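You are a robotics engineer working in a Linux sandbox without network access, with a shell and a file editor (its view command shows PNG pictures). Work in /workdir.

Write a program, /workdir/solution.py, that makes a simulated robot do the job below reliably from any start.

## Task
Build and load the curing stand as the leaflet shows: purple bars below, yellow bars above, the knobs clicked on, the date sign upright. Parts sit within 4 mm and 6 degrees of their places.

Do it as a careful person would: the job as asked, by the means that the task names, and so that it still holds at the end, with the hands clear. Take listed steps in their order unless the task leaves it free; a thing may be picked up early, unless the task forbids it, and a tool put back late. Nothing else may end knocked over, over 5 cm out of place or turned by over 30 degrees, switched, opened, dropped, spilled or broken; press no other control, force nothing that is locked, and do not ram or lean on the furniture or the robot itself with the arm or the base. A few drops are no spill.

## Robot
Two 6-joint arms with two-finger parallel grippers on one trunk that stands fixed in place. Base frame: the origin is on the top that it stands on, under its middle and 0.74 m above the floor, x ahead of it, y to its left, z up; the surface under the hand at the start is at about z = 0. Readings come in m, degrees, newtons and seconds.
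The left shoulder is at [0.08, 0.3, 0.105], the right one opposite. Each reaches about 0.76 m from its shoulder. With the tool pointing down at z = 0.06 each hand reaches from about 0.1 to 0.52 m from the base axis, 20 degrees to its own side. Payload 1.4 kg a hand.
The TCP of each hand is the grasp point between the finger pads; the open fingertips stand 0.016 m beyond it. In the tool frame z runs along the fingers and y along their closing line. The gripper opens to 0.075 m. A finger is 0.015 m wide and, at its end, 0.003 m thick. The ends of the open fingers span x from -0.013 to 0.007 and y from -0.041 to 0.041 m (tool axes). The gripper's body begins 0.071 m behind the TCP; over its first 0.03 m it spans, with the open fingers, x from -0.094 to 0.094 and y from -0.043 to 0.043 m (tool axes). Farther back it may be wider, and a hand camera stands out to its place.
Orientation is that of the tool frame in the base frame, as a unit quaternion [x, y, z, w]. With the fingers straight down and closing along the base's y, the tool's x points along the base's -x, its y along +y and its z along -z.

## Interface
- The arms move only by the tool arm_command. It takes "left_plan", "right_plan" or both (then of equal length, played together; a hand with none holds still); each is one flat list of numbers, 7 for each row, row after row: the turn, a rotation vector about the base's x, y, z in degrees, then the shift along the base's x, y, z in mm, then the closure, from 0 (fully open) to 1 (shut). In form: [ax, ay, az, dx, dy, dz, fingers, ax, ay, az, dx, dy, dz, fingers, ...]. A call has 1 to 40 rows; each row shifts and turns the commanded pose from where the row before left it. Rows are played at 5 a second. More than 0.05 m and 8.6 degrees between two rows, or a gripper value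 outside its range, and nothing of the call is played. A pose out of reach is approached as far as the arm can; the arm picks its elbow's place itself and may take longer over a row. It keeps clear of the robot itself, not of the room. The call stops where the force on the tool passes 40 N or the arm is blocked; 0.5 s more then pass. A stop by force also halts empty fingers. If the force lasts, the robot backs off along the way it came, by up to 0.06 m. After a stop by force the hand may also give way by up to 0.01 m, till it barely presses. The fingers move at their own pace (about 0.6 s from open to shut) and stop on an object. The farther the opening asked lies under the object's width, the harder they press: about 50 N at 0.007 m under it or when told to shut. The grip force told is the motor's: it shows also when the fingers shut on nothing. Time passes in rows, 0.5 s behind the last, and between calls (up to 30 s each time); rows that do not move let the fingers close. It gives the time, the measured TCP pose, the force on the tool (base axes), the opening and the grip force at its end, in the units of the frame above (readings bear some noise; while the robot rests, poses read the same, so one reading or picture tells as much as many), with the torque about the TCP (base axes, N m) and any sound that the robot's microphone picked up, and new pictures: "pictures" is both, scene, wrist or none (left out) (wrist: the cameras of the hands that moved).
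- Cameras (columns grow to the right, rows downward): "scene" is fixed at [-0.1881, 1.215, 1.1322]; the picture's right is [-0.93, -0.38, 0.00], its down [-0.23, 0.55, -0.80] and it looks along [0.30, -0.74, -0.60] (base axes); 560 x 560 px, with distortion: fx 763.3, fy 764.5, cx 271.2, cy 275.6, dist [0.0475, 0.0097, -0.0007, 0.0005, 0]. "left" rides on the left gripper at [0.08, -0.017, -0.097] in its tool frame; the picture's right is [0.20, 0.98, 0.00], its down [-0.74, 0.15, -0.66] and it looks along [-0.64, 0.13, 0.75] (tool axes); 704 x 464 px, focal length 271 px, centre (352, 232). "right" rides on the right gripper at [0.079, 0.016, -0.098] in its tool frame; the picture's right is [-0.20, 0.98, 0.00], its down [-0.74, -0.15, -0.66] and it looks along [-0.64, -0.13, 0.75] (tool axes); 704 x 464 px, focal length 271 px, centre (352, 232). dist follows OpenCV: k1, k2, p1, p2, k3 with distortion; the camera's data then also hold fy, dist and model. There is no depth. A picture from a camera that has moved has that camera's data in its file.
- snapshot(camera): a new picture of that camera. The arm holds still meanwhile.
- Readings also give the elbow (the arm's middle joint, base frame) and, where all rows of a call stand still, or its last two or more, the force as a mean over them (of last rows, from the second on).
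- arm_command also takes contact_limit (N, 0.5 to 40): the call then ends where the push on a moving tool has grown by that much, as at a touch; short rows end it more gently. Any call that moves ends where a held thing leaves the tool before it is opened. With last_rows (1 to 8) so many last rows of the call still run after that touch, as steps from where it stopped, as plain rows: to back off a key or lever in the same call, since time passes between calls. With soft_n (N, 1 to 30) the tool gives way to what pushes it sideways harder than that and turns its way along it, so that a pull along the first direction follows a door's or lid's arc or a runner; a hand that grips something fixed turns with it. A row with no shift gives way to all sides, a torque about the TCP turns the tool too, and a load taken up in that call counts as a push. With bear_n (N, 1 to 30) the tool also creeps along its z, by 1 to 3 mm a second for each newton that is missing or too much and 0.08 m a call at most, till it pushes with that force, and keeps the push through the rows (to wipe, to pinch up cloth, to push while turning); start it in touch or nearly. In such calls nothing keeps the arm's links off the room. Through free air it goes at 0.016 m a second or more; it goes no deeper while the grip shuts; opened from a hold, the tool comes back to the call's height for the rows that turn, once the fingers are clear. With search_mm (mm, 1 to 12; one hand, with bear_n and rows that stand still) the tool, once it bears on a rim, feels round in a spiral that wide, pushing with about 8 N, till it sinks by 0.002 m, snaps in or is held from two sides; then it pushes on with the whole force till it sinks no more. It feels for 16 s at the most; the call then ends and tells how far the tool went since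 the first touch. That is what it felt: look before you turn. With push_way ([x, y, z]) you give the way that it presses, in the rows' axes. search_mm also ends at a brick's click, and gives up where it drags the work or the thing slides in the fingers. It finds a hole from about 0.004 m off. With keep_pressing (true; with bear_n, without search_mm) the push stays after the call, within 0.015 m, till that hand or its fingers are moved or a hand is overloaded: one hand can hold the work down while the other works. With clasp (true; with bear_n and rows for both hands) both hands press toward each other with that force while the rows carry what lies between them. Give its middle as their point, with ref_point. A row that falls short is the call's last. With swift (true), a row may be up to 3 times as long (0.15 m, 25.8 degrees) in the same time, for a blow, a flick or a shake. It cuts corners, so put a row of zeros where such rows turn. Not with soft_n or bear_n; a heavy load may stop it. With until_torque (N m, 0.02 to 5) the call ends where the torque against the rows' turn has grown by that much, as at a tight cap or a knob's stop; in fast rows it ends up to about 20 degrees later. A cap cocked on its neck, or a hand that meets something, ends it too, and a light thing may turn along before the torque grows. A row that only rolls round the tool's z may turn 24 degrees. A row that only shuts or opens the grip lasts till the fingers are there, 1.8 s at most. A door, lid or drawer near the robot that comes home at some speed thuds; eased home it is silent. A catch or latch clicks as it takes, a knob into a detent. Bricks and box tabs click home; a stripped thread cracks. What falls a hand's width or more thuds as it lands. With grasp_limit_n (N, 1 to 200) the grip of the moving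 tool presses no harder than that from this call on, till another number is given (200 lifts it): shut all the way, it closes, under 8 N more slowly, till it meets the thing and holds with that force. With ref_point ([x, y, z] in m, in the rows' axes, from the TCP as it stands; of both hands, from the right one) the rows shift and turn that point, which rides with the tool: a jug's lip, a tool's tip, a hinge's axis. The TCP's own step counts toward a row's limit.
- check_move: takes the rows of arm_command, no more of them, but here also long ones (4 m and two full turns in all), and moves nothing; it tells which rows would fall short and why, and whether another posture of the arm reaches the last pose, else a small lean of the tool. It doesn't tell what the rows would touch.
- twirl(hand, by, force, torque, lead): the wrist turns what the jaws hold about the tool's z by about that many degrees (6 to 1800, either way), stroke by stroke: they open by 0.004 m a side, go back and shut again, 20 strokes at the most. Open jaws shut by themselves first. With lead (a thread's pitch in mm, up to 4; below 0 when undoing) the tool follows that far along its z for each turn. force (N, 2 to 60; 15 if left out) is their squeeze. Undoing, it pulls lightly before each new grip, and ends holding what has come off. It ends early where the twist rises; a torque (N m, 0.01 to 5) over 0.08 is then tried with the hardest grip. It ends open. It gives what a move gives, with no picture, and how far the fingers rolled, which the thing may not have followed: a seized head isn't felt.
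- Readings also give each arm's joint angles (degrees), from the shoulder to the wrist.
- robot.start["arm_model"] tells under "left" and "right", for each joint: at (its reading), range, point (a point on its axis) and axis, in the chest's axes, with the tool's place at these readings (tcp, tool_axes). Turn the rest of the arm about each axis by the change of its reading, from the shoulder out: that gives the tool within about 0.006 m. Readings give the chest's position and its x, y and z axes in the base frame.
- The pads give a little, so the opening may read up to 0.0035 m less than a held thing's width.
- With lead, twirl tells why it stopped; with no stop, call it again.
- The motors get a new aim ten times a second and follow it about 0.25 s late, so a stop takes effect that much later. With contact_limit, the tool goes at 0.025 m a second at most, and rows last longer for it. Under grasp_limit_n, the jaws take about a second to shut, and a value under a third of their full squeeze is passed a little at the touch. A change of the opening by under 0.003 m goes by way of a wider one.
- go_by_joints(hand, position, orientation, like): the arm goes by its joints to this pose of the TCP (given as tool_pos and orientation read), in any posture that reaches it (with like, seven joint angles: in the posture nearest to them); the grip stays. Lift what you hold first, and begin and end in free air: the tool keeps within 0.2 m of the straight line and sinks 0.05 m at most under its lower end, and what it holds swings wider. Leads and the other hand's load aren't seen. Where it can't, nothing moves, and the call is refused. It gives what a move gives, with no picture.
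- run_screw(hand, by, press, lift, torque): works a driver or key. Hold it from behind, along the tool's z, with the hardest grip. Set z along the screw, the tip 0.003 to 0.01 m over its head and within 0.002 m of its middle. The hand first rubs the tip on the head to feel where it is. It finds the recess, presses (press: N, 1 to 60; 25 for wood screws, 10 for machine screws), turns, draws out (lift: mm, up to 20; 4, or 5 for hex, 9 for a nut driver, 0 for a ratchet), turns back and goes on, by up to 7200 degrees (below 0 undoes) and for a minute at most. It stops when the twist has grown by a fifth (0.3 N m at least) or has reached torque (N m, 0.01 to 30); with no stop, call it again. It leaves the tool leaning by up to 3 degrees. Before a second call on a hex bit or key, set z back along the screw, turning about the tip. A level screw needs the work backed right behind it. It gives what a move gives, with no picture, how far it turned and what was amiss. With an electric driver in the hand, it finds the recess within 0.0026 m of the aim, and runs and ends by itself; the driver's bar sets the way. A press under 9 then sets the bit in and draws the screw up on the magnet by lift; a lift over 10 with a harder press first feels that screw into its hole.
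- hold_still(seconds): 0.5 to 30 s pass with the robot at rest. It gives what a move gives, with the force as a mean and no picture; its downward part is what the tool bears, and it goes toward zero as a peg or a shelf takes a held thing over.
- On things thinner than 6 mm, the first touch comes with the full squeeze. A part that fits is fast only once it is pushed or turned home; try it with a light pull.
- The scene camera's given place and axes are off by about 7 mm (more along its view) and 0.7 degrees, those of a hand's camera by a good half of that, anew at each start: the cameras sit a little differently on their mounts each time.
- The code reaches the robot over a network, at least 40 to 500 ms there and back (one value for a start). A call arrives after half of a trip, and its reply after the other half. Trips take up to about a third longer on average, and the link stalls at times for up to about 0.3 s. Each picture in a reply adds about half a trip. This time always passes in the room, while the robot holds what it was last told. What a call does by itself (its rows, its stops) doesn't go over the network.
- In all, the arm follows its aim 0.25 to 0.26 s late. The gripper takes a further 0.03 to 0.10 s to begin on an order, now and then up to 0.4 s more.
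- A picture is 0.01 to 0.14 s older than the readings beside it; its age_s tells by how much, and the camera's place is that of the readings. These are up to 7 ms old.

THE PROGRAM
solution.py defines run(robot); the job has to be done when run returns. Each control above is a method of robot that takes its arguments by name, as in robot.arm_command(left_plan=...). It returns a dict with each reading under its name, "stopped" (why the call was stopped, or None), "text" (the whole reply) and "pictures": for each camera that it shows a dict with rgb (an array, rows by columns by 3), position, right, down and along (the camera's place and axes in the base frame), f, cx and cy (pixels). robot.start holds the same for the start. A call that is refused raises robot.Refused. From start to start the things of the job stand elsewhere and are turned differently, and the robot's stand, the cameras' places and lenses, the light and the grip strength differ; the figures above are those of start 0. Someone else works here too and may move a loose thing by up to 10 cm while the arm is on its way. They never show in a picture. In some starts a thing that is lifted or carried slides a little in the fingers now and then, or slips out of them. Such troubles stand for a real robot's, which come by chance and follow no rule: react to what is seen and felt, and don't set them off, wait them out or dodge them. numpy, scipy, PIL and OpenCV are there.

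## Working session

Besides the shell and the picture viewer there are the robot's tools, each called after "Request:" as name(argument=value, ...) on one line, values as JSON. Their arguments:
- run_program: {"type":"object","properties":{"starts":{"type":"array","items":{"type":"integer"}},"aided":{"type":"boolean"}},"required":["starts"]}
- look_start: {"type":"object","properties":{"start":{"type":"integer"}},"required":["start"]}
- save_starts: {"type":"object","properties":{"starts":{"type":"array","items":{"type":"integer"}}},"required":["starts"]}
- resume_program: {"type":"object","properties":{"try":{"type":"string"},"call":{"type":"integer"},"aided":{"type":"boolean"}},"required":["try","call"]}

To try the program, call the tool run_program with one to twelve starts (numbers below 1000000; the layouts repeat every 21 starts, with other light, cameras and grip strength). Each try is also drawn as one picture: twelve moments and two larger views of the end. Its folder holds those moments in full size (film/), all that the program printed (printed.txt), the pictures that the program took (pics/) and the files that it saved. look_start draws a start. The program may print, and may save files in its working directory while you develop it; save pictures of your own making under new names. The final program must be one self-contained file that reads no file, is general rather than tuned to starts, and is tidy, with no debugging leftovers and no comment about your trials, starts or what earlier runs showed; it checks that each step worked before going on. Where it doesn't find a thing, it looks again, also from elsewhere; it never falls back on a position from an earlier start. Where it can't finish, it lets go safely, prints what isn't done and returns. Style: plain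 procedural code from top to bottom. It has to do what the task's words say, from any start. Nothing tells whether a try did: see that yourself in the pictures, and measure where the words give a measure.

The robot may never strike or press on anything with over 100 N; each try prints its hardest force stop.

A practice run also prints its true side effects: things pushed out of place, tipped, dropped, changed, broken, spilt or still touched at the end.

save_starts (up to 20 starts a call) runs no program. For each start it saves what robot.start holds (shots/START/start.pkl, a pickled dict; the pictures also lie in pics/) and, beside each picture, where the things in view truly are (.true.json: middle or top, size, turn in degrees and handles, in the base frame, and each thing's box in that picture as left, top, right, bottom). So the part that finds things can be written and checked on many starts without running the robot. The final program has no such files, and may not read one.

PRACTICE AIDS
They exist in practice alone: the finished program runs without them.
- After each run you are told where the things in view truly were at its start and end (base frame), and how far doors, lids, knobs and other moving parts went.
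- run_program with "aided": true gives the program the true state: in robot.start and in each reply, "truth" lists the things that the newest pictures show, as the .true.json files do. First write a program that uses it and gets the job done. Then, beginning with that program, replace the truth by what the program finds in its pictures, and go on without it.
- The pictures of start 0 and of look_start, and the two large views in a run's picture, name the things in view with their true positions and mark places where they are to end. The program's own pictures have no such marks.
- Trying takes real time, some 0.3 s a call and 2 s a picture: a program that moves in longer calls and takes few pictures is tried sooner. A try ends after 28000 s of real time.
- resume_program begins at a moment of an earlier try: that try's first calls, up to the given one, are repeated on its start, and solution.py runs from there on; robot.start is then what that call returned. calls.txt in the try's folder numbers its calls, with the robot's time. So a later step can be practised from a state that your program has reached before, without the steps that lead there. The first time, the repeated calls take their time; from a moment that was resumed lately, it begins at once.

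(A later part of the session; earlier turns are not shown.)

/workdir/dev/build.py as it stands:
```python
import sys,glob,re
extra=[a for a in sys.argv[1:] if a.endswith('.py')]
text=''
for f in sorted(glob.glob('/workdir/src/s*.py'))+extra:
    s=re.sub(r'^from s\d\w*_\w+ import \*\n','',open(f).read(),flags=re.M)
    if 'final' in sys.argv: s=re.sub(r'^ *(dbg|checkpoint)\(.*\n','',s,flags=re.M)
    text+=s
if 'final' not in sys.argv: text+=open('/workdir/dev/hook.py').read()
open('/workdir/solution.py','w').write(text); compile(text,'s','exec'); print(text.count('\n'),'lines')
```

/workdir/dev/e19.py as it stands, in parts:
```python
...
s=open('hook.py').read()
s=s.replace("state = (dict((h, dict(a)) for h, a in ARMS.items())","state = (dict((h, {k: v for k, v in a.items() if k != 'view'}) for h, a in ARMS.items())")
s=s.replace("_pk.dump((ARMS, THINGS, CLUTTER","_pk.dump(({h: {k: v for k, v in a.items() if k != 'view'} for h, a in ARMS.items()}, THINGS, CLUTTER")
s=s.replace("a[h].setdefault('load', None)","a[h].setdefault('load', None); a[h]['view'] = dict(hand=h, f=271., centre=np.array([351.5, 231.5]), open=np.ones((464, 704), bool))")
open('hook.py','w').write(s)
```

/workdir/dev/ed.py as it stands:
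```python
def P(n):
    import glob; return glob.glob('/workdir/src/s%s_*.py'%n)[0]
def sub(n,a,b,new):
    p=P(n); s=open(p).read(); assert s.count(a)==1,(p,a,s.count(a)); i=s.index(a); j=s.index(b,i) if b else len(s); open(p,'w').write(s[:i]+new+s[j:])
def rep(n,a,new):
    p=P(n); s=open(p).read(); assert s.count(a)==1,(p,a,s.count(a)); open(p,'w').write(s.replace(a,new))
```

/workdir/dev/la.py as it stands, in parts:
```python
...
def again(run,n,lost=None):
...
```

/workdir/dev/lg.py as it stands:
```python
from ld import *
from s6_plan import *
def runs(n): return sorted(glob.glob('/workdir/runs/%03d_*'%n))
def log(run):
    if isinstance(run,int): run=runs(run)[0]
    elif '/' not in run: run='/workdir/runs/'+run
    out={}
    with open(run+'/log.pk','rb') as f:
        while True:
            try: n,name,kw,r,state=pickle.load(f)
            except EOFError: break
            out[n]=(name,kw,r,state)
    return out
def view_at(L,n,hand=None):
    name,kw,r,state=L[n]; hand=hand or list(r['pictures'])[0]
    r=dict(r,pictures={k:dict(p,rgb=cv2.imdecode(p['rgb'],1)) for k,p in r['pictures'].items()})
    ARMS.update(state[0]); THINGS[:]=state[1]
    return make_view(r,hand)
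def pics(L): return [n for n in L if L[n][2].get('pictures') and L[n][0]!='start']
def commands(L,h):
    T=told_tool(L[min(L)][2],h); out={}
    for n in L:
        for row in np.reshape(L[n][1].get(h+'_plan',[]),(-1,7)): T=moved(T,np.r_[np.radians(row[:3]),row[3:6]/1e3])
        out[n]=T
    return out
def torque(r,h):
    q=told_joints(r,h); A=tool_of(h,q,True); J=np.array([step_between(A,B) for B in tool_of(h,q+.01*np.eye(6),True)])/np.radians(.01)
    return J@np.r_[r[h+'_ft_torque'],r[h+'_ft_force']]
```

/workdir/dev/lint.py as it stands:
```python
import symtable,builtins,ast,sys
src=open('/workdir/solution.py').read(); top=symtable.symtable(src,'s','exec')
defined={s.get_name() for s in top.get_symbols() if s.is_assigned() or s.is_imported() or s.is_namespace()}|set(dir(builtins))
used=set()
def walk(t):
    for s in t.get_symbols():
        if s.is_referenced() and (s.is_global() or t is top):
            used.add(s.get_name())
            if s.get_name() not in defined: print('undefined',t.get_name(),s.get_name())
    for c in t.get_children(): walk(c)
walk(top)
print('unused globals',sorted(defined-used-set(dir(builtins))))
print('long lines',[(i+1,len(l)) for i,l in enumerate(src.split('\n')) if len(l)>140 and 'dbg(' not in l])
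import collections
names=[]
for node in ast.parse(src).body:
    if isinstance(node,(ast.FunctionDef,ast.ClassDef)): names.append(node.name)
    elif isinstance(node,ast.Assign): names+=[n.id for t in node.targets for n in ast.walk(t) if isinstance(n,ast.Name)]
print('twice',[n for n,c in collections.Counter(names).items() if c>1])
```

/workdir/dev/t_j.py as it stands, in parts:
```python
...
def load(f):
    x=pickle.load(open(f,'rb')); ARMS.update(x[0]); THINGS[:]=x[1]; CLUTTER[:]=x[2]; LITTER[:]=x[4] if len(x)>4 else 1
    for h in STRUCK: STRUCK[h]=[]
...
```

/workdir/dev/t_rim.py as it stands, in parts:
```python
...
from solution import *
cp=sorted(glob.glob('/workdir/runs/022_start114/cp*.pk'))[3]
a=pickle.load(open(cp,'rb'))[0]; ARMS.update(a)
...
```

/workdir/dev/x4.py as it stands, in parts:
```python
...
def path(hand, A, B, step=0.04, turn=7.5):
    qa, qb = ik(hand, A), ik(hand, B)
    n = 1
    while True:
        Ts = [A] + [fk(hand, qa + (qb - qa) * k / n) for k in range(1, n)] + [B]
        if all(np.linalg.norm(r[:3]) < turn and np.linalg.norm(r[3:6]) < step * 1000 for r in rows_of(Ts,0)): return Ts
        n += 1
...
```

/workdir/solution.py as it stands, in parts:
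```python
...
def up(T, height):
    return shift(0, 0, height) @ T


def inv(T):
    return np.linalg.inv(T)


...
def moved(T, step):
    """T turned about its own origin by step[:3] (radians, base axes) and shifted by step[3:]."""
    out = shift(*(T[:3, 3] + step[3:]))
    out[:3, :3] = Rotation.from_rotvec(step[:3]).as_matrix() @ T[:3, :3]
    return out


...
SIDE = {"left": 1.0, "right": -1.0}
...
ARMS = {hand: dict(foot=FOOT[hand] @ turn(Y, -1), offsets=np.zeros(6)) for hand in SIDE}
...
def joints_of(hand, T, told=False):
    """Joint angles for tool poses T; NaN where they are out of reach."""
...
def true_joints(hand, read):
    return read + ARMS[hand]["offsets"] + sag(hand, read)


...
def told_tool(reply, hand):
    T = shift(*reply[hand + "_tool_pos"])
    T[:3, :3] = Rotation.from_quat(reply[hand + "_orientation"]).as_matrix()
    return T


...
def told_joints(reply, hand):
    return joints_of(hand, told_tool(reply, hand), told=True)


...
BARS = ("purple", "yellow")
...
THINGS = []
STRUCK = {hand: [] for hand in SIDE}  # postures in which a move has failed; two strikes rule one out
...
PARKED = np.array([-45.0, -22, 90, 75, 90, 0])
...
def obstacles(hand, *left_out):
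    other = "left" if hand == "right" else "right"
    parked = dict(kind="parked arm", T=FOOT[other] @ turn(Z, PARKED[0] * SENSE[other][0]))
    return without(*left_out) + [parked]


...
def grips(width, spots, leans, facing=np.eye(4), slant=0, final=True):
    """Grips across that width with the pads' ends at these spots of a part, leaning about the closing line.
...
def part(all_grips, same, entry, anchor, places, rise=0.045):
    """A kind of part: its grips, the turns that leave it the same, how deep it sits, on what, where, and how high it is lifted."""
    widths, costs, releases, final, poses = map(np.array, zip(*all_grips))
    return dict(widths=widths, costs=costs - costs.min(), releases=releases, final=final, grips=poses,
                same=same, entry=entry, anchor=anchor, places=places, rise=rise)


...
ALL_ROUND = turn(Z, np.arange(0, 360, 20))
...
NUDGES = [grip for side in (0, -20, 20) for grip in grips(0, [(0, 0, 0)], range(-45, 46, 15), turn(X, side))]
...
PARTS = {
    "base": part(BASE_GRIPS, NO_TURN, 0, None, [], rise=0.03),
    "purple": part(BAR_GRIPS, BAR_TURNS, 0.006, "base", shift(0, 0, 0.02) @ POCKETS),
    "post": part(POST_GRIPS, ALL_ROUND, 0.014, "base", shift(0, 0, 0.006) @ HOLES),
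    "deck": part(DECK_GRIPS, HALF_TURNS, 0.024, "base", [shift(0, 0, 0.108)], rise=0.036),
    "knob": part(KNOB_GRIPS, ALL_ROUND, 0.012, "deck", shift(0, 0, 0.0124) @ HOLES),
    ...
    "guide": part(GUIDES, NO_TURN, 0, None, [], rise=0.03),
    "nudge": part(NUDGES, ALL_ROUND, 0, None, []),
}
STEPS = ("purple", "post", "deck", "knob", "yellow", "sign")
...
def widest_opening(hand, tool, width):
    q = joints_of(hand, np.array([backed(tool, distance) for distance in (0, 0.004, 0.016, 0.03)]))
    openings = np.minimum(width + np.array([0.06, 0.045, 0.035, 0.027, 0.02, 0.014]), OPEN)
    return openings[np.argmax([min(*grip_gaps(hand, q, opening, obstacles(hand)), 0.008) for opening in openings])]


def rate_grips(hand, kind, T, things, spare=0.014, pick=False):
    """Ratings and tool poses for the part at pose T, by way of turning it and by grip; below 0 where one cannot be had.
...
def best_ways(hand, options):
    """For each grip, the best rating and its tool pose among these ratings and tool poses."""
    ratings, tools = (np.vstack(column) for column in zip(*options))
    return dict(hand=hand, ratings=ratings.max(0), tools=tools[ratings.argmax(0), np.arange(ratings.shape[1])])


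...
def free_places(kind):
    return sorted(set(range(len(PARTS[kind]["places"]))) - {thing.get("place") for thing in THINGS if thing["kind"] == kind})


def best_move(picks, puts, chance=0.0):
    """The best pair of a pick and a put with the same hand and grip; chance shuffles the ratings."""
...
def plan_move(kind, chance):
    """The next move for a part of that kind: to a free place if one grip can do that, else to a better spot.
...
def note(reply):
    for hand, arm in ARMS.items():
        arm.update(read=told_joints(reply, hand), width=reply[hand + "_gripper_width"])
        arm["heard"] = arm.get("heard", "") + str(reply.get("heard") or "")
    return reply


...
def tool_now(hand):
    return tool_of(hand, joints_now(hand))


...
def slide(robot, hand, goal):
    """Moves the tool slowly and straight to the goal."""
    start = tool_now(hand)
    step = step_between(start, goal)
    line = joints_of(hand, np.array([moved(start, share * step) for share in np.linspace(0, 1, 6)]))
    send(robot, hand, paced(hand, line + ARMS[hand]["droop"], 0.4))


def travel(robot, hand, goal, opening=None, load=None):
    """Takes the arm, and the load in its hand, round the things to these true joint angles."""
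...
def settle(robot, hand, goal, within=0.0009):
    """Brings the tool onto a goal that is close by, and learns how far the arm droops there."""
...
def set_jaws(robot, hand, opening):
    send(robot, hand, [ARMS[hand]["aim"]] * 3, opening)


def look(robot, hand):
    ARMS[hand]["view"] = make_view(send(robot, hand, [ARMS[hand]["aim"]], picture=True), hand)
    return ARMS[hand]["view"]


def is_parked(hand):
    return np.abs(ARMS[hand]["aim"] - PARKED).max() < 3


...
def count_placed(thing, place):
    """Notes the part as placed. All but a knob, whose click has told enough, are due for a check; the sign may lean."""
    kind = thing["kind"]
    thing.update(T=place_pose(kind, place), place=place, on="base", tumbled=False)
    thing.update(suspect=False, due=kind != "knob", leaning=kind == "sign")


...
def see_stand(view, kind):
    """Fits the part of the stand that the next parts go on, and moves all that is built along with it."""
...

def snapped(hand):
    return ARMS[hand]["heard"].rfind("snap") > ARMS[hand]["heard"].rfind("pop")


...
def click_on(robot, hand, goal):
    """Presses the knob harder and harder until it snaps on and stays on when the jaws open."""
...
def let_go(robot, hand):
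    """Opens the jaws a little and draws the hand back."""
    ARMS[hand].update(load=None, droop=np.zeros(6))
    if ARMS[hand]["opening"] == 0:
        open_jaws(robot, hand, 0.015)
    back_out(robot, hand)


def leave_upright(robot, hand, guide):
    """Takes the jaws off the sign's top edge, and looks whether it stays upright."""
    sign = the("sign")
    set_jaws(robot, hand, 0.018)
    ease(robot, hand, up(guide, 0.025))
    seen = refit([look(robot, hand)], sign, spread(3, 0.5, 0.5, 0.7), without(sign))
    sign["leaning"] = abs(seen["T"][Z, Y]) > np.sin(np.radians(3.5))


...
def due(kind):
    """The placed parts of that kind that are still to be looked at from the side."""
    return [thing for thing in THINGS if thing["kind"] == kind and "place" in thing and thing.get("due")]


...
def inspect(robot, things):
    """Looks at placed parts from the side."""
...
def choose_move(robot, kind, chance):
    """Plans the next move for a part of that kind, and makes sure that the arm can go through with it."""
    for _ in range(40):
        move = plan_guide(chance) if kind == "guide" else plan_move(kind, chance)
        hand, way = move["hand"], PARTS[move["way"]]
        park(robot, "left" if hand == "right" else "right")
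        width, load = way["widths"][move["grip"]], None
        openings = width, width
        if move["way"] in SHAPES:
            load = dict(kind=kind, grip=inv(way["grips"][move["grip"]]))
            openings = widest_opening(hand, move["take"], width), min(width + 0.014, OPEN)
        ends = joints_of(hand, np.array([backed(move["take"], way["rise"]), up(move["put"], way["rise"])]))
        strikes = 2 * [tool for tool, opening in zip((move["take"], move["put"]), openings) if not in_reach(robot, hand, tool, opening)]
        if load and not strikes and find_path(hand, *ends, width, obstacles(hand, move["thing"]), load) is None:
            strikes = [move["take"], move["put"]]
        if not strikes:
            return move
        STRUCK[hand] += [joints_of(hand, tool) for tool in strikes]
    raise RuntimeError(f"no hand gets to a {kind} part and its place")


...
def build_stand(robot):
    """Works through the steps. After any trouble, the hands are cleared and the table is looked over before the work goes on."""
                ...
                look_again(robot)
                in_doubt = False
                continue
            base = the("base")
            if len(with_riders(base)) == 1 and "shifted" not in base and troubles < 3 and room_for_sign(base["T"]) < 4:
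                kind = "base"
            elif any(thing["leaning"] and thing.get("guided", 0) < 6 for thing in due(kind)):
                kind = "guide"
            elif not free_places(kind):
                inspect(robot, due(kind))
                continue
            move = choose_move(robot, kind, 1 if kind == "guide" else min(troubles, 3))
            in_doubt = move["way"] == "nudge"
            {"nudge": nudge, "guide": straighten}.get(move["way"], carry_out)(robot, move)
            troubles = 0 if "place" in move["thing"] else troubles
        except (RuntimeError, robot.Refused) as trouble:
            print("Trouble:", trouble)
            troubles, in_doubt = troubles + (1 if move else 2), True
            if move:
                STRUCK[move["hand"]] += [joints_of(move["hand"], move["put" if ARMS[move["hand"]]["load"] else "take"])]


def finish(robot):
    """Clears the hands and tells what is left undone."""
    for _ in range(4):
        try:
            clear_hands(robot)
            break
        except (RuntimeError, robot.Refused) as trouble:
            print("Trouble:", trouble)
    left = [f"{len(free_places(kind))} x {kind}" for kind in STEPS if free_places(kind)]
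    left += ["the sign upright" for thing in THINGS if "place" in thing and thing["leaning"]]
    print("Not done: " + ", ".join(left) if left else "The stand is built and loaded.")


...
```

View /workdir/tmp/c2.png

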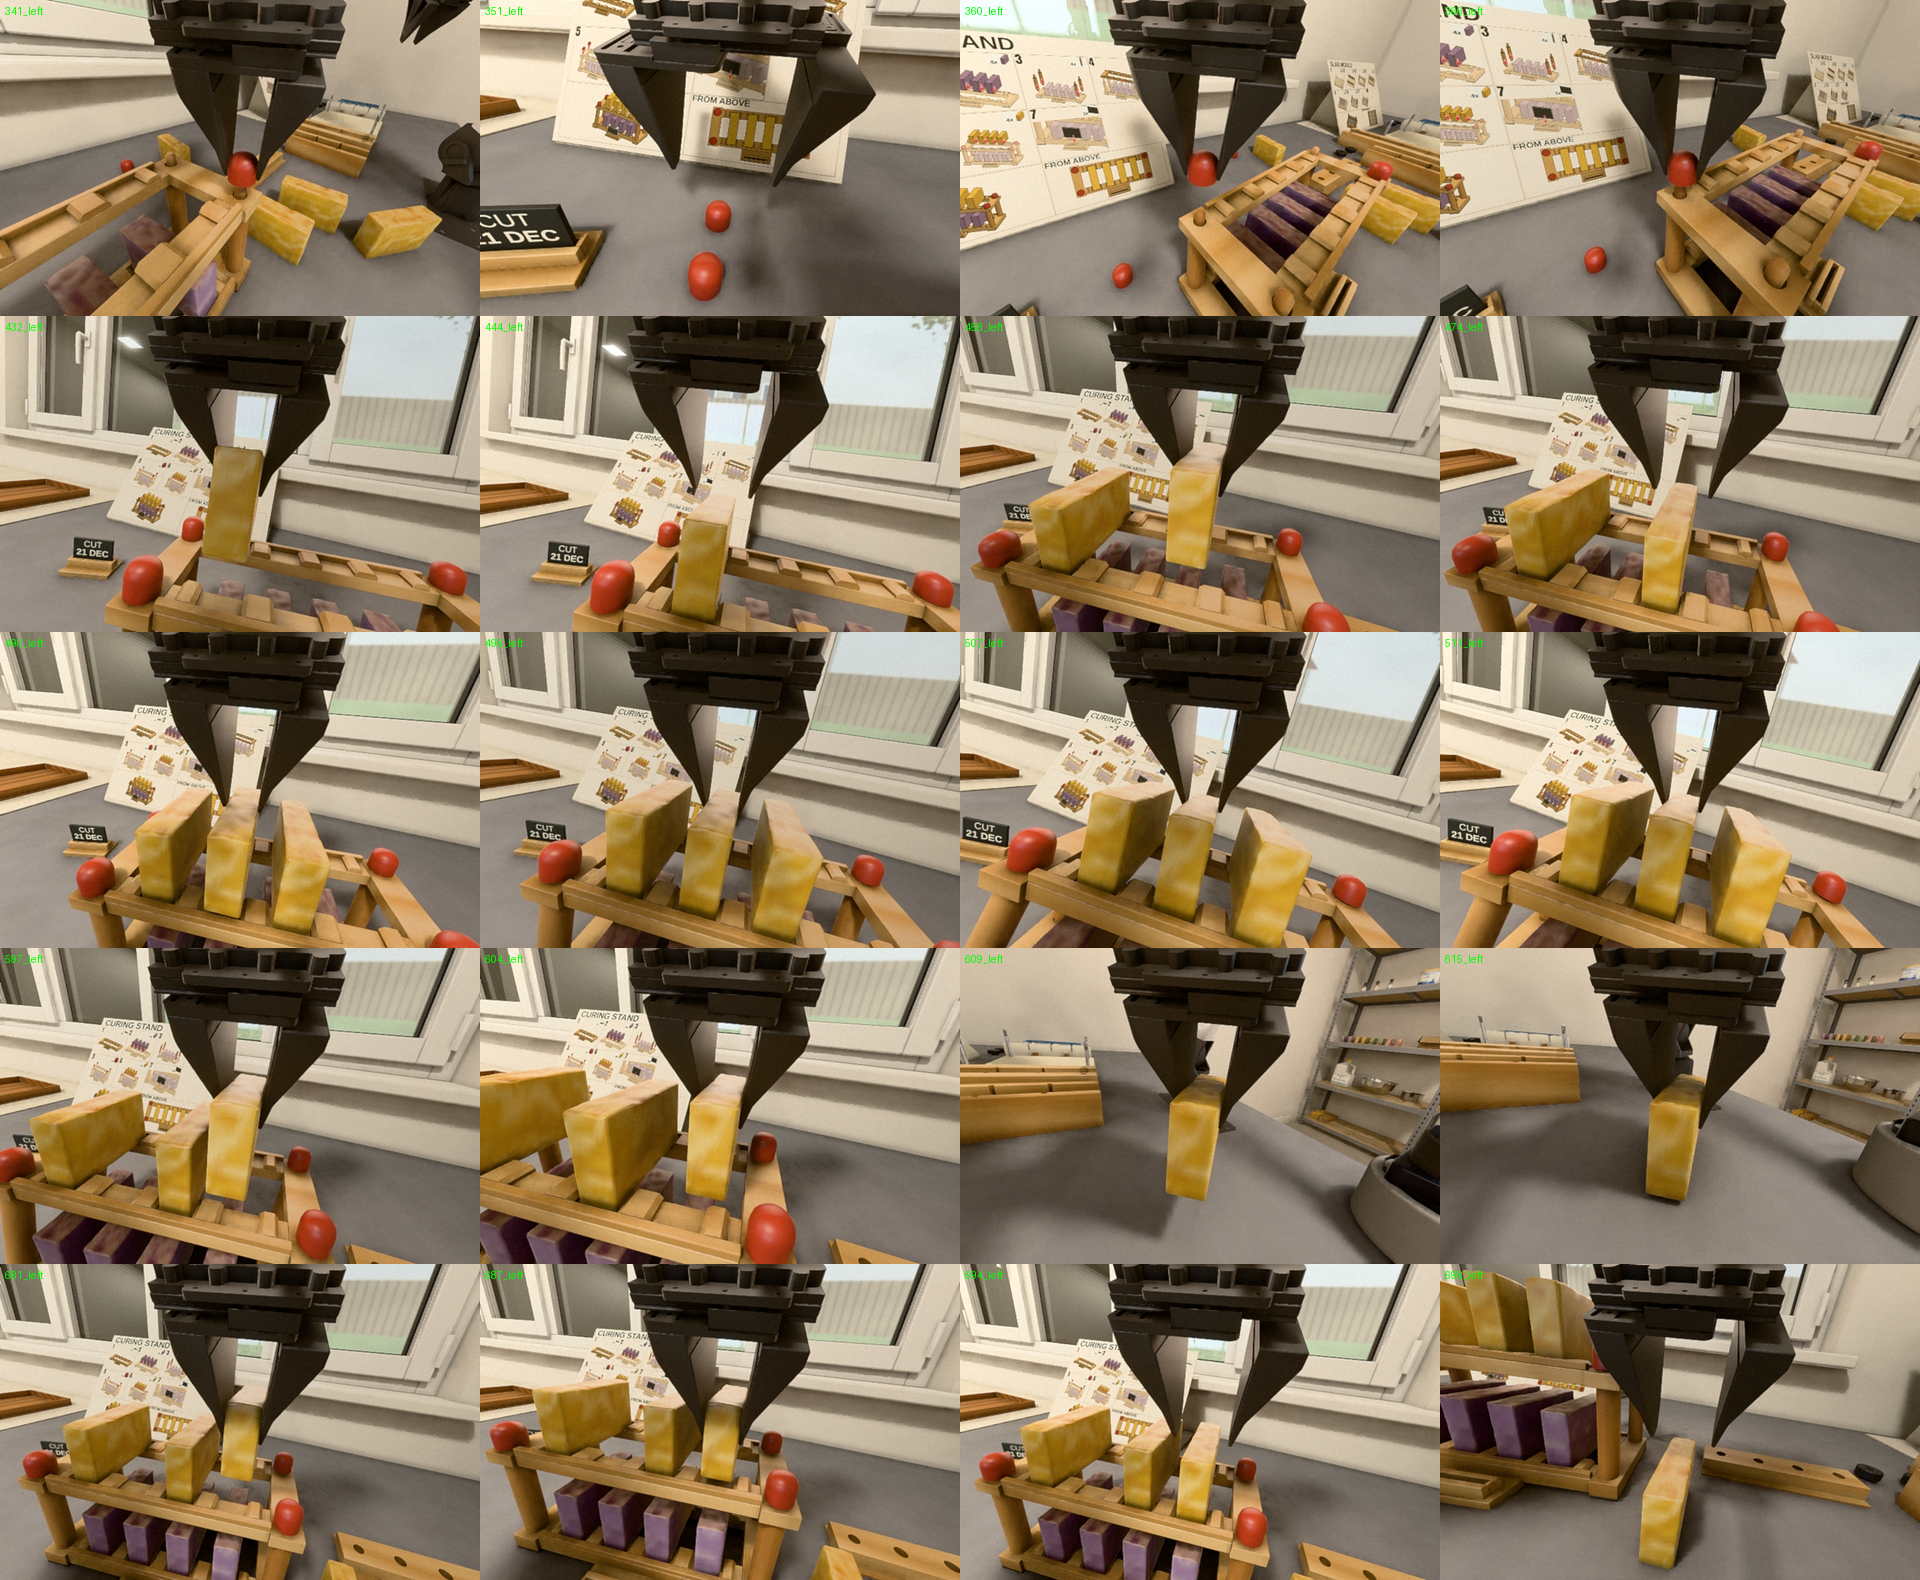

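```bash
cd /workdir/dev; export OMP_NUM_THREADS=1; cat > t_kn.py <<'EOF'
from lg import *
import os
for run in sorted(glob.glob('/workdir/runs/01[1-7]_*')):
    if not os.path.exists(run+'/log.pk'): continue
    try: L=log(run)
    except Exception as e: print(run,e); continue
    ev=[]; last=None
    for n,(name,kw,r,state) in L.items():
        t=r.get('text','') if isinstance(r,dict) else ''
        if 'snap' in t and 'snapshot' not in t: ev.append(f'[{n} snap]')
        if 'pop' in t: ev.append(f'[{n} pop]')
        tr=r.get('truth') if isinstance(r,dict) else None
        if tr:
            z=sorted(round(x['middle'][2],4) for x in tr if 'knob' in x.get('name',x.get('what','')) and 'middle' in x and .12<x['middle'][2]<.142)
            if z and z!=last: ev.append(f'{n}:{z}'); last=z
    if any(':' in e for e in ev): print(run[-12:],' '.join(ev)[:700])
EOF
timeout 200 python t_kn.py 2>&1 | head -30; grep -h -B4 -A3 "heard: pop" ../runs/*/printed.txt | cut -c1-150 | head -50
```

```text
[408]   stand deck 0.88 221 [-0.38 -0.    0.5 ] [ 0.04 -0.01  0.04] doubt [0.11 0.05 0.11]
[408]   miss [ -0.18  -0.68 -13.28] [ 0.13 -0.15 -0.15]
[409]   ease 0.0 2.0 [ 0.29 -0.48  2.65] [-0.25 -0.36 -0.18] F [ 1.5 -0.8 -0.1] 
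[410]   ease 3 1.0 [ 0.6  -1.22  0.71] [-0.38 -0.16 -0.29] F [-0.8  0.3  0.8] snap
  [411] heard: pop
[414]   stand deck 0.90 130 [ 0.81 -0.99 -0.53] [-0.   -0.01 -0.18] doubt [0.14 0.12 0.22]
[414]   check 0.80 32 [ 0.11 -1.89  1.82] [ 0.58 -0.22 -0.06] doubt [0.34 0.61 0.55] TRUE knob [361. -37. 133.] yaw 66.0 tilt 1
[414] yellow left grip 5 place 0 13.4 [ 0.26 -0.15]
--
[520]   check 0.84 20 [-0.19  0.11 -0.01] [-0.16 -0.24 -0.06] doubt [0.24 0.55 1.25] TRUE post [284.   1.  69.] yaw -72.0 tilt 0
[520] knob right grip 4 place 0 12.8 [ 0.18 -0.03]
[526]   target open 75 0.86 34 [2.34 1.79 0.2 ] [-0.    0.    0.28] doubt [0.22 0.26 0.34]
[526]   others 
  [527] heard: pop
  [528] heard: pop
[531]   settle 3 [0.78 0.55 0.89] [ 0.25 -0.27 -0.04] droop [ 0.32 -1.13  1.08 -0.44  0.08  0.46] q [ 64.   2. 127.  34.  92.   6.]
[532]   shut 0.0213 [-0.69 -0.74 -0.88]
[533]   ease 0.0 0.0 [0.16 1.21 2.4 ] [ 0.27 -0.21  0.08] F [ 0.6  0.1 -0.8] 
--
[659]   shut 0.0596 [-0.84  0.47 -0.86]
[660]   ease 0.0 0.0 [-3.65  2.25 -4.31] [ 0.73  1.06 -0.33] F [-0.1 -0.8 -1. ] 
[664]   load 0.82 106 [-0.59  0.12 -0.32] [ 0.47 -0.99 -0.18] doubt [0.08 0.08 0.13] TRUE bar [ 184. -480.  105.] yaw -180.0 tilt 67
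[664]   miss [-49.6    7.34 -57.46] [ 0.45 22.5   1.26]
  [665] heard: pop
  [665] stopped: stopped in row 25 (right hand): the arm was blocked (forearm on something outside); the commanded pose is now the measured one
Trouble: the right arm was stopped: stopped in row 25 (right hand): the arm was blocked (forearm on something outside); the commanded pose is now the 
[669]   load 0.94 106 [-1.04  0.01  0.04] [ 0.62 -1.69  0.04] doubt [0.08 0.05 0.12] TRUE bar [ 320. -486.   59.] yaw -167.0 tilt 89
--
[512]   ease 0.0 2.0 [ 1.03 -1.36  3.36] [-0.51 -0.3  -0.07] F [ 1.4  0.8 -0.3] 
[513]   ease 3 1.0 [-1.15  0.46 -2.13] [0.39 0.05 0.13] F [0.7 2.1 2.2] 
[514]   ease 8 0.0 [-0.11  0.9  -3.02] [0.24 0.24 0.05] F [ 1.1 -2.   7.7] 
[515]   ease 14 0.0 [-0.54  3.44 -5.  ] [1.19 0.52 0.49] F [ 1.1  0.2 12. ] snap
  [516] heard: pop
[519]   ease 22 0.0 [-8.13 10.15 -9.61] [2.8  2.29 0.25] F [-1.4  0.9 19.7] snap
[523]   stand deck 0.92 700 [ 0.67 -0.07 -0.23] [0.01 0.02 0.18] doubt [0.06 0.18 0.12]
[523]   check 0.93 36 [ 0.89 -0.59  1.17] [-0.22 -0.46 -0.24] doubt [0.46 0.55 0.42] TRUE post [365.  -9.  69.] yaw -34.0 tilt 0
--
[330]   settle 3 [-0.05  1.17 -2.88] [ 0.5   0.1  -0.02] droop [ 0.06 -0.34  0.6  -0.53  0.19  0.1 ] q [57. 24. 70. 47. 94.  8.]
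[331]   ease 0.0 2.0 [ 0.1  -1.78  3.43] [-0.69 -0.57 -0.03] F [ 0.6 -0.4  1. ] 
[332]   ease 3 1.0 [-1.88  0.92 -2.05] [0.49 0.13 0.15] F [-0.2  0.8  1.1] 
[333]   ease 8 0.0 [-1.92  1.76 -3.99] [0.22 0.65 0.05] F [1.4 0.1 6.4] snap
  [334] heard: pop
[337]   ease 14 0.0 [-3.79  2.38 -7.43] [0.9  1.02 0.1 ] F [-0.6  0.5 11.9] snap
[341]   stand deck 0.95 685 [-1.06  0.17 -0.66] [0.05 0.   0.05] doubt [0.05 0.15 0.09]
[341]   check 0.92 27 [ 0.48 -0.53  0.18] [ 0.2  -0.04  0.03] doubt [0.58 0.49 0.43] TRUE knob [ 344. -106.  132.] yaw -69.0 tilt 0
--
[351]   ease 3 1.0 [ 2.47 -1.74  4.93] [-0.69 -1.11  0.2 ] F [0.3 0.  3.2] 
[352]   ease 8 0.0 [ 2.77 -2.01  4.04] [-0.91 -1.19 -0.13] F [ 0.4 -0.5  8.5] 
[353]   ease 14 0.0 [ 2.29 -2.    2.93] [-0.9  -0.92 -0.13] F [-1.   0.4 14.3] 
[354]   ease 22 0.0 [-1.5   2.36 -7.27] [ 1.11  0.83 -0.06] F [ 3.  -1.5 18.4] snap
```

```bash
cd /workdir; grep -o -h "TRUE knob \[[^]]* 1[23][0-9]\.\] yaw [-0-9.]* tilt [0-9]*" runs/*/printed.txt | sed -E 's/.* (1[23][0-9])\.\] yaw [-0-9.]* (tilt [0-9]*)/\1 \2/' | sort | uniq -c; grep -n -B6 "TRUE knob \[[^]]* 13[3-9]\.\]" runs/*/printed.txt | grep "snap\|pop\|TRUE knob" | cut -c1-190 | head -40; echo; grep -c "heard: pop" runs/*/printed.txt | grep -v ":0"; grep -n "heard" solution.py; sed -n 1196,1256p solution.py; sed -n 1285,1320p solution.py
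```

```text
     50 132 tilt 0
      1 133 tilt 1
runs/012_start37/printed.txt-77-[410]   ease 3 1.0 [ 0.6  -1.22  0.71] [-0.38 -0.16 -0.29] F [-0.8  0.3  0.8] snap
runs/012_start37/printed.txt-78-  [411] heard: pop
runs/012_start37/printed.txt:80:[414]   check 0.80 32 [ 0.11 -1.89  1.82] [ 0.58 -0.22 -0.06] doubt [0.34 0.61 0.55] TRUE knob [361. -37. 133.] yaw 66.0 tilt 1

runs/012_start37/printed.txt:1
runs/015_start43/printed.txt:2
runs/015_start51/printed.txt:1
runs/016_start48/printed.txt:1
runs/016_start54/printed.txt:1
runs/016_start55/printed.txt:1
1201:        arm["heard"] = arm.get("heard", "") + str(reply.get("heard") or "")
1661:    return ARMS[hand]["heard"].rfind("snap") > ARMS[hand]["heard"].rfind("pop")
1703:        ARMS[hand]["heard"] = ""


def note(reply):
    for hand, arm in ARMS.items():
        arm.update(read=told_joints(reply, hand), width=reply[hand + "_gripper_width"])
        arm["heard"] = arm.get("heard", "") + str(reply.get("heard") or "")
    return reply


def take_stock(reply, hand):
    """Takes the hand's pose in this reply for its commanded pose."""
    note(reply)
    ARMS[hand].update(command=told_tool(reply, hand), aim=told_joints(reply, hand), droop=np.zeros(6))


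def joints_now(hand):
    return true_joints(hand, ARMS[hand]["read"])


def tool_now(hand):
    return tool_of(hand, joints_now(hand))


def row_of(step, opening):
    return [*np.degrees(step[:3]), *(1000 * step[3:]), 1 - opening / OPEN]


def send(robot, hand, aims, opening=None, picture=False):
    """Plays a row for each of these joint readings, with the jaws told to take that opening."""
    arm, aims, rows = ARMS[hand], np.array(aims), []
    if np.isnan(aims).any():
        raise RuntimeError("a pose is out of reach")
    arm.update(aim=aims[-1], opening=arm["opening"] if opening is None else opening)
    for pose in tool_of(hand, aims, told=True):
        step, arm["command"] = step_between(arm["command"], pose), pose
        count = 1 + int(max(np.linalg.norm(step[:3]) / np.radians(8), np.linalg.norm(step[3:]) / 0.045))
        rows += [row_of(step / count, arm["opening"])] * count
    for first in range(0, len(rows), 40):
        plan = {hand + "_plan": np.ravel(rows[first:first + 40]).tolist()}
        reply = note(robot.arm_command(**plan, pictures="wrist" if picture else "none"))
        if reply["stopped"] or "out of reach" in reply["text"]:
            take_stock(reply, hand)
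            raise RuntimeError(f"the {hand} arm was stopped: {reply['stopped'] or 'a pose is out of reach'}")
    return reply


def paced(hand, path, speed=1.0):
    """Aims along a path of true joint angles, slow at both ends."""
    if np.isnan(path).any():
        raise RuntimeError("a pose is out of reach")
    path = np.vstack([ARMS[hand]["aim"], read_joints(hand, path[1:])])
    tools = tool_of(hand, path, told=True)
    steps = np.array([step_between(A, B) for A, B in zip(tools, tools[1:])])
    cost = np.maximum(np.linalg.norm(steps[:, :3], axis=1) / np.radians(5), np.linalg.norm(steps[:, 3:], axis=1) / 0.028)
    along = np.r_[0, np.cumsum(cost + 1e-6)] / speed
    marks = along[-1] * (1 - np.cos(np.linspace(0, np.pi, int(1.55 * along[-1]) + 3)[1:])) / 2
    return np.array([np.interp(marks, along, column) for column in path.T]).T


def slide(robot, hand, goal):
    """Moves the tool slowly and straight to the goal."""


def ease(robot, hand, goal, pace=0.002, circle=0.0, force=0.0):
    """Goes straight to the goal, wobbling and circling, and there pushes down with that force; gives the height left."""
    start = tool_now(hand)
    step = step_between(start, goal)
    count = 3 + int(np.linalg.norm(step[3:]) / pace)
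    rows = np.arange(1, count + 8)
    poses = [moved(start, min(k / count, 1) * step + size * np.r_[0, 0, 5 * np.sin(0.6 * k), np.cos(k), np.sin(k), 0])
             for k, size in zip(rows, circle * ramp(rows, 0, 3) * ramp(rows, count + 4, count))]
    q = joints_of(hand, np.array(poses))
    sink = (goal[Z, 3] - tool_of(hand, q[-1] + 0.01 * np.eye(6))[:, Z, 3]) / np.radians(0.01)
    aims = read_joints(hand, q) + ARMS[hand]["droop"] + np.outer(ramp(rows, count - 1, count + 5), force * sink / STIFFNESS)
    reply = send(robot, hand, aims + np.outer(0.6 * (-1) ** rows * (rows < rows[-1]), SWAY))
    return tool_now(hand)[Z, 3] - goal[Z, 3]


def relax(robot, hand):
    """Takes the push off by aiming at where the arm is."""
    aim, read = ARMS[hand]["aim"], ARMS[hand]["read"]
    send(robot, hand, np.linspace(aim, read, 3 + int(np.abs(aim - read).max() / 3))[1:])


def back_out(robot, hand):
    """Draws the tool back up to the height at which it last hung in free air, as far as the arm reaches."""
    for height in np.arange(ARMS[hand]["hover"] - tool_now(hand)[Z, 3], 0.008, -0.005):
        if room(hand, joints_of(hand, backed(tool_now(hand), height))) > -4:
            slide(robot, hand, backed(tool_now(hand), height))
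            break


def set_jaws(robot, hand, opening):
    send(robot, hand, [ARMS[hand]["aim"]] * 3, opening)


def look(robot, hand):
```

```bash
cd /workdir; sed -n 1152,1165p solution.py; sed -n 817,826p solution.py; sed -n 1255,1285p solution.py; sed -n 1336,1352p solution.py; for s in 130 140 142 143 145 146 153; do stat -c "%y" runs/024_start$s/film.png | cut -c12-19; done | tr '\n' ' '; grep -l "def note\b\|def note(\|def plan_guide\|^NUDGES\|def straighten\|def build_stand\|def choose_move\|^STRUCK" src/*.py; grep -n "def note(\|def plan_guide\|^NUDGES\|def straighten\|def build_stand\|def choose_move\|^STRUCK" src/*.py; grep -n -A6 "def note(" src/*.py
```

```text
def rate_guides(hand):
    """Ratings and tool poses in which half-open jaws hold the sign's top edge over the middle of its slot."""
    return rate_grips(hand, "guide", up(the("sign")["T"], 0.042), obstacles(hand, the("sign")), 0)


def plan_guide(chance):
    ways = [dict(best_ways(hand, [rate_guides(hand)]), thing=the("sign"), place=0) for hand in SIDE]
    if (move := best_move(ways, ways, chance))["rating"] == 0:
        raise RuntimeError("no hand gets to the sign")
    return dict(move, way="guide")


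def without(*left_out):
    return [thing for thing in THINGS if not any(thing is skip for skip in left_out)]


def obstacles(hand, *left_out):
    other = "left" if hand == "right" else "right"
    parked = dict(kind="parked arm", T=FOOT[other] @ turn(Z, PARKED[0] * SENSE[other][0]))
    return without(*left_out) + [parked]


def slide(robot, hand, goal):
    """Moves the tool slowly and straight to the goal."""
    start = tool_now(hand)
    step = step_between(start, goal)
    line = joints_of(hand, np.array([moved(start, share * step) for share in np.linspace(0, 1, 6)]))
    send(robot, hand, paced(hand, line + ARMS[hand]["droop"], 0.4))


def travel(robot, hand, goal, opening=None, load=None):
    """Takes the arm, and the load in its hand, round the things to these true joint angles."""
    if np.isnan(goal).any():
        raise RuntimeError("a pose is out of reach")
    path = find_path(hand, joints_now(hand), goal, max(ARMS[hand]["width"], opening or 0), obstacles(hand, load), load)
    if path is None:
        raise RuntimeError(f"the {hand} arm finds no way")
    ARMS[hand].update(droop=np.zeros(6), hover=0)
    send(robot, hand, paced(hand, path), opening)
    ARMS[hand]["hover"] = tool_of(hand, goal)[Z, 3]


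def settle(robot, hand, goal, within=0.0009):
    """Brings the tool onto a goal that is close by, and learns how far the arm droops there."""
    arm, wanted = ARMS[hand], read_joints(hand, joints_of(hand, goal))
    for allowed in 3 * [within] + 3 * [0.003]:
        send(robot, hand, wanted + arm["droop"] + WOBBLE)
        miss = step_between(tool_now(hand), goal)
        if np.linalg.norm(miss[3:]) < allowed:
            break
        arm["droop"] = np.clip(arm["droop"] + 0.65 * np.clip(wanted - arm["read"], -1.5, 1.5), -3, 3)
    return np.linalg.norm(miss[3:])



def in_reach(robot, hand, tool, opening):
    """Asks the robot whether the arm gets to that pose, with some room to spare, without meeting its body."""
    if body_gap(hand, joints_of(hand, tool), OPEN, None) < 0.02:  # the answer holds for the jaws as they stand
        park(robot, hand)
        set_jaws(robot, hand, opening)
    goal = read_joints(hand, joints_of(hand, tool))
    raised = np.r_[goal[0], PARKED[1:5], goal[5]]
    way = np.vstack([np.linspace(ARMS[hand]["aim"], raised, 8)[1:], np.linspace(raised, goal, 4)[1:]])
    poses = tool_of(hand, np.vstack([way, goal + 1.2 * SWAY, goal - 1.2 * SWAY]), told=True)
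    rows = [row_of(step_between(A, B), opening) for A, B in zip([ARMS[hand]["command"], *poses], poses)]
    text = robot.check_move(**{hand + "_plan": np.ravel(rows).tolist()})["text"]
    return not any(f"{len(rows) - k} (row" in text for k in range(3))


# ---------------------------------------------------------------- the survey
00:00:00 00:00:00 00:00:00 00:00:00 00:00:00 00:00:00 00:00:00 src/s6_plan.py
src/s7_move.py
src/s9_work.py
src/s6_plan.py:7:STRUCK = {hand: [] for hand in SIDE}  # postures in which a move has failed; two strikes rule one out
src/s6_plan.py:166:NUDGES = [grip for side in (0, -20, 20) for grip in grips(0, [(0, 0, 0)], range(-45, 46, 15), turn(X, side))]
src/s6_plan.py:379:def plan_guide(chance):
src/s7_move.py:12:def note(reply):
src/s9_work.py:203:def straighten(robot, move):
src/s9_work.py:268:def choose_move(robot, kind, chance):
src/s9_work.py:363:def build_stand(robot):
src/s7_move.py:12:def note(reply):
src/s7_move.py-13-    for hand, arm in ARMS.items():
src/s7_move.py-14-        arm.update(read=told_joints(reply, hand), width=reply[hand + "_gripper_width"])
src/s7_move.py-15-        arm["heard"] = arm.get("heard", "") + str(reply.get("heard") or "")
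src/s7_move.py-16-    return reply
src/s7_move.py-17-
src/s7_move.py-18-
```

```bash
cd /workdir/dev; export OMP_NUM_THREADS=1 OPENBLAS_NUM_THREADS=1; cat > e29.py <<'EOF'
from ed import *
rep(7,'''def note(reply):
    for hand, arm in ARMS.items():
        arm.update(read=told_joints(reply, hand), width=reply[hand + "_gripper_width"])
        arm["heard"] = arm.get("heard", "") + str(reply.get("heard") or "")
    return reply
''','''def note(reply):
    """Notes the readings and the sounds. After a pop, any of the knobs may have sprung loose."""
    sounds = str(reply.get("heard") or "")
    HEARD.append(sounds)
    for hand, arm in ARMS.items():
        arm.update(read=told_joints(reply, hand), width=reply[hand + "_gripper_width"], heard=arm.get("heard", "") + sounds)
    for thing in THINGS if "pop" in sounds else ():
        thing["sprung"] = thing["kind"] == "knob" and "place" in thing
    return reply
''')
rep(6,'STRUCK = {hand: [] for hand in SIDE}','HEARD = []\nSTRUCK = {hand: [] for hand in SIDE}')
rep(6,'''    "nudge": part(NUDGES''','''    "press": part(grips(23, [(0, 0, 12)], range(-40, 41, 10)), ALL_ROUND, 0.012, None, []),
    "nudge": part(NUDGES''')
rep(6,'''def plan_guide(chance):''','''def plan_press(chance):
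    knob = next(thing for thing in THINGS if thing.get("sprung"))
    ways = [dict(best_ways(hand, [rate_grips(hand, "press", knob["T"], obstacles(hand, knob))]), thing=knob, place=0) for hand in SIDE]
    if (move := best_move(ways, ways, chance))["rating"] == 0:
        knob["sprung"] = False
        raise RuntimeError("no hand gets to a knob that may be loose")
    return dict(move, way="press")


def plan_guide(chance):''')
rep(9,'''def snapped(hand):
    return ARMS[hand]["heard"].rfind("snap") > ARMS[hand]["heard"].rfind("pop")
''','''def snapped(hand):
    return ARMS[hand]["heard"].rfind("snap") > ARMS[hand]["heard"].rfind("pop")
''')
rep(9,'''def leave_upright(robot, hand, guide):''','''def press_home(robot, move):
    """Grips a knob that may have sprung loose, and presses it on again."""
    hand, knob = move["hand"], move["thing"]
    knob["sprung"], grip = False, inv(knob["T"]) @ move["put"]
    opening = widest_opening(hand, move["put"], PARTS["press"]["widths"][move["grip"]])
    travel(robot, hand, joints_of(hand, up(move["put"], PARTS["press"]["rise"])), opening)
    see_stand(look(robot, hand), "deck")
    goal = knob["T"] @ grip
    slide(robot, hand, up(goal, 0.005))
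    if settle(robot, hand, up(goal, 0.001)) > 0.005:
        raise RuntimeError("the hand does not get round a knob that may be loose")
    set_jaws(robot, hand, 0)
    ARMS[hand]["heard"] = ""
    print("A knob was loose and has clicked on again." if click_on(robot, hand, goal) else "A knob was pressed again.")
    let_go(robot, hand)


def leave_upright(robot, hand, guide):''')
rep(9,'''    """The placed parts of that kind that are still to be looked at from the side."""
    return [thing for thing in THINGS if thing["kind"] == kind and "place" in thing and thing.get("due")]''','''    """The placed parts of that kind that are still to be looked at from the side, or to be pressed again."""
    return [thing for thing in THINGS if thing["kind"] == kind and "place" in thing and (thing.get("due") or thing.get("sprung"))]''')
rep(9,'''plan_guide(chance) if kind == "guide" else plan_move(kind, chance)''','''plan_guide(chance) if kind == "guide" else plan_press(chance) if kind == "press" else plan_move(kind, chance)''')
rep(9,'''            elif not free_places(kind):
                inspect(''','''            elif not free_places(kind) and any(thing.get("sprung") for thing in due(kind)):
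                kind = "press"
            elif not free_places(kind):
                inspect(''')
rep(9,'''{"nudge": nudge, "guide": straighten}''','''{"nudge": nudge, "guide": straighten, "press": press_home}''')
rep(9,'''    print("Not done: "''','''    left += ["a knob clicked on"] * ("".join(HEARD).rfind("pop") > "".join(HEARD).rfind("snap"))
    print("Not done: "''')
EOF
python e29.py && python build.py final && python lint.py; grep -n "in PARTS\b\|PARTS.items\|PARTS.values" ../solution.py; diff ../tmp/solution_023.py ../solution.py | grep -c '^[<>]'
cat > t_press.py <<'EOF'
import sys, pickle, glob, time, numpy as np
sys.path.insert(0,'/workdir')
import solution as S
from solution import *
class Fake:
    """Ideal arm: follows the rows exactly."""
    Refused=KeyError
    def __init__(s): s.n=0; s.heard=None; s.w={h:ARMS[h]['width'] for h in SIDE}; s.T={h:ARMS[h]['command'] for h in SIDE}
    def reply(s):
        r=dict(stopped=None,text='',heard=s.heard,pictures={}); s.heard=None
        for h in SIDE: r.update({h+'_tool_pos':s.T[h][:3,3],h+'_orientation':Rotation.from_matrix(s.T[h][:3,:3]).as_quat(),h+'_gripper_width':s.w[h]})
        return r
    def arm_command(s,pictures=None,**k):
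        s.n+=1
        for h in SIDE:
            for row in np.reshape(k.get(h+'_plan',[]),(-1,7)):
                s.T[h]=moved(s.T[h],np.r_[np.radians(row[:3]),row[3:6]/1e3]); s.w[h]=max((1-row[6])*.075,.021 if row[6]==1 and tool_now(h)[2,3]<.16 else 0)
        return s.reply()
    def check_move(s,**k): return dict(text='')
S.look=lambda r,h:None; S.see_stand=lambda v,k:None
def park(r,h):
    if not is_parked(h): travel(r,h,true_joints(h,PARKED),0)
S.park=park
for run in ('022_start114','022_start107','022_start116','022_start118'):
    cp=sorted(glob.glob(f'/workdir/runs/{run}/cp*.pk'))[-1]
    a,t,*_=pickle.load(open(cp,'rb')); ARMS.update(a); THINGS[:]=t
    for h in SIDE: STRUCK[h].clear()
    for th in THINGS:
        if th['kind']=='sign' and 'place' not in th: count_placed(th,0)
        if th['kind'] in BARS and 'place' not in th: count_placed(th,free_places(th['kind'])[0])
        th['due']=False; th['leaning']=False
    r=Fake(); r.heard='pop'; note(r.reply()); t0=time.time()
    print(run,len(due('knob')),[k for k in STEPS if free_places(k)]); build_stand(r); print(' calls',r.n,'due',len(due('knob')),'%.1fs'%(time.time()-t0))
finish(r)
EOF
timeout 100 python t_press.py
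```

```text
1984 lines
unused globals ['run']
long lines []
twice []
1101:    stand = [dict(kind=kind, T=anchors[PARTS[kind]["anchor"]] @ place) for kind in STEPS[:-1] for place in PARTS[kind]["places"]]
1102:    gone = [thing for thing in THINGS if thing["kind"] in PARTS]
1458:    steps = [step_between(same, inv(place_pose(kind, place)) @ thing["T"]) for same in PARTS[kind]["same"]]
47
022_start114 4 []
A knob was pressed again.
A knob was pressed again.
A knob was pressed again.
A knob was pressed again.
 calls 44 due 0 0.6s
022_start107 4 []
A knob was pressed again.
A knob was pressed again.
A knob was pressed again.
A knob was pressed again.
 calls 44 due 0 0.6s
022_start116 4 []
A knob was pressed again.
A knob was pressed again.
A knob was pressed again.
A knob was pressed again.
 calls 45 due 0 0.6s
022_start118 4 []
A knob was pressed again.
A knob was pressed again.
A knob was pressed again.
A knob was pressed again.
 calls 43 due 0 0.6s
Not done: a knob clicked on
```

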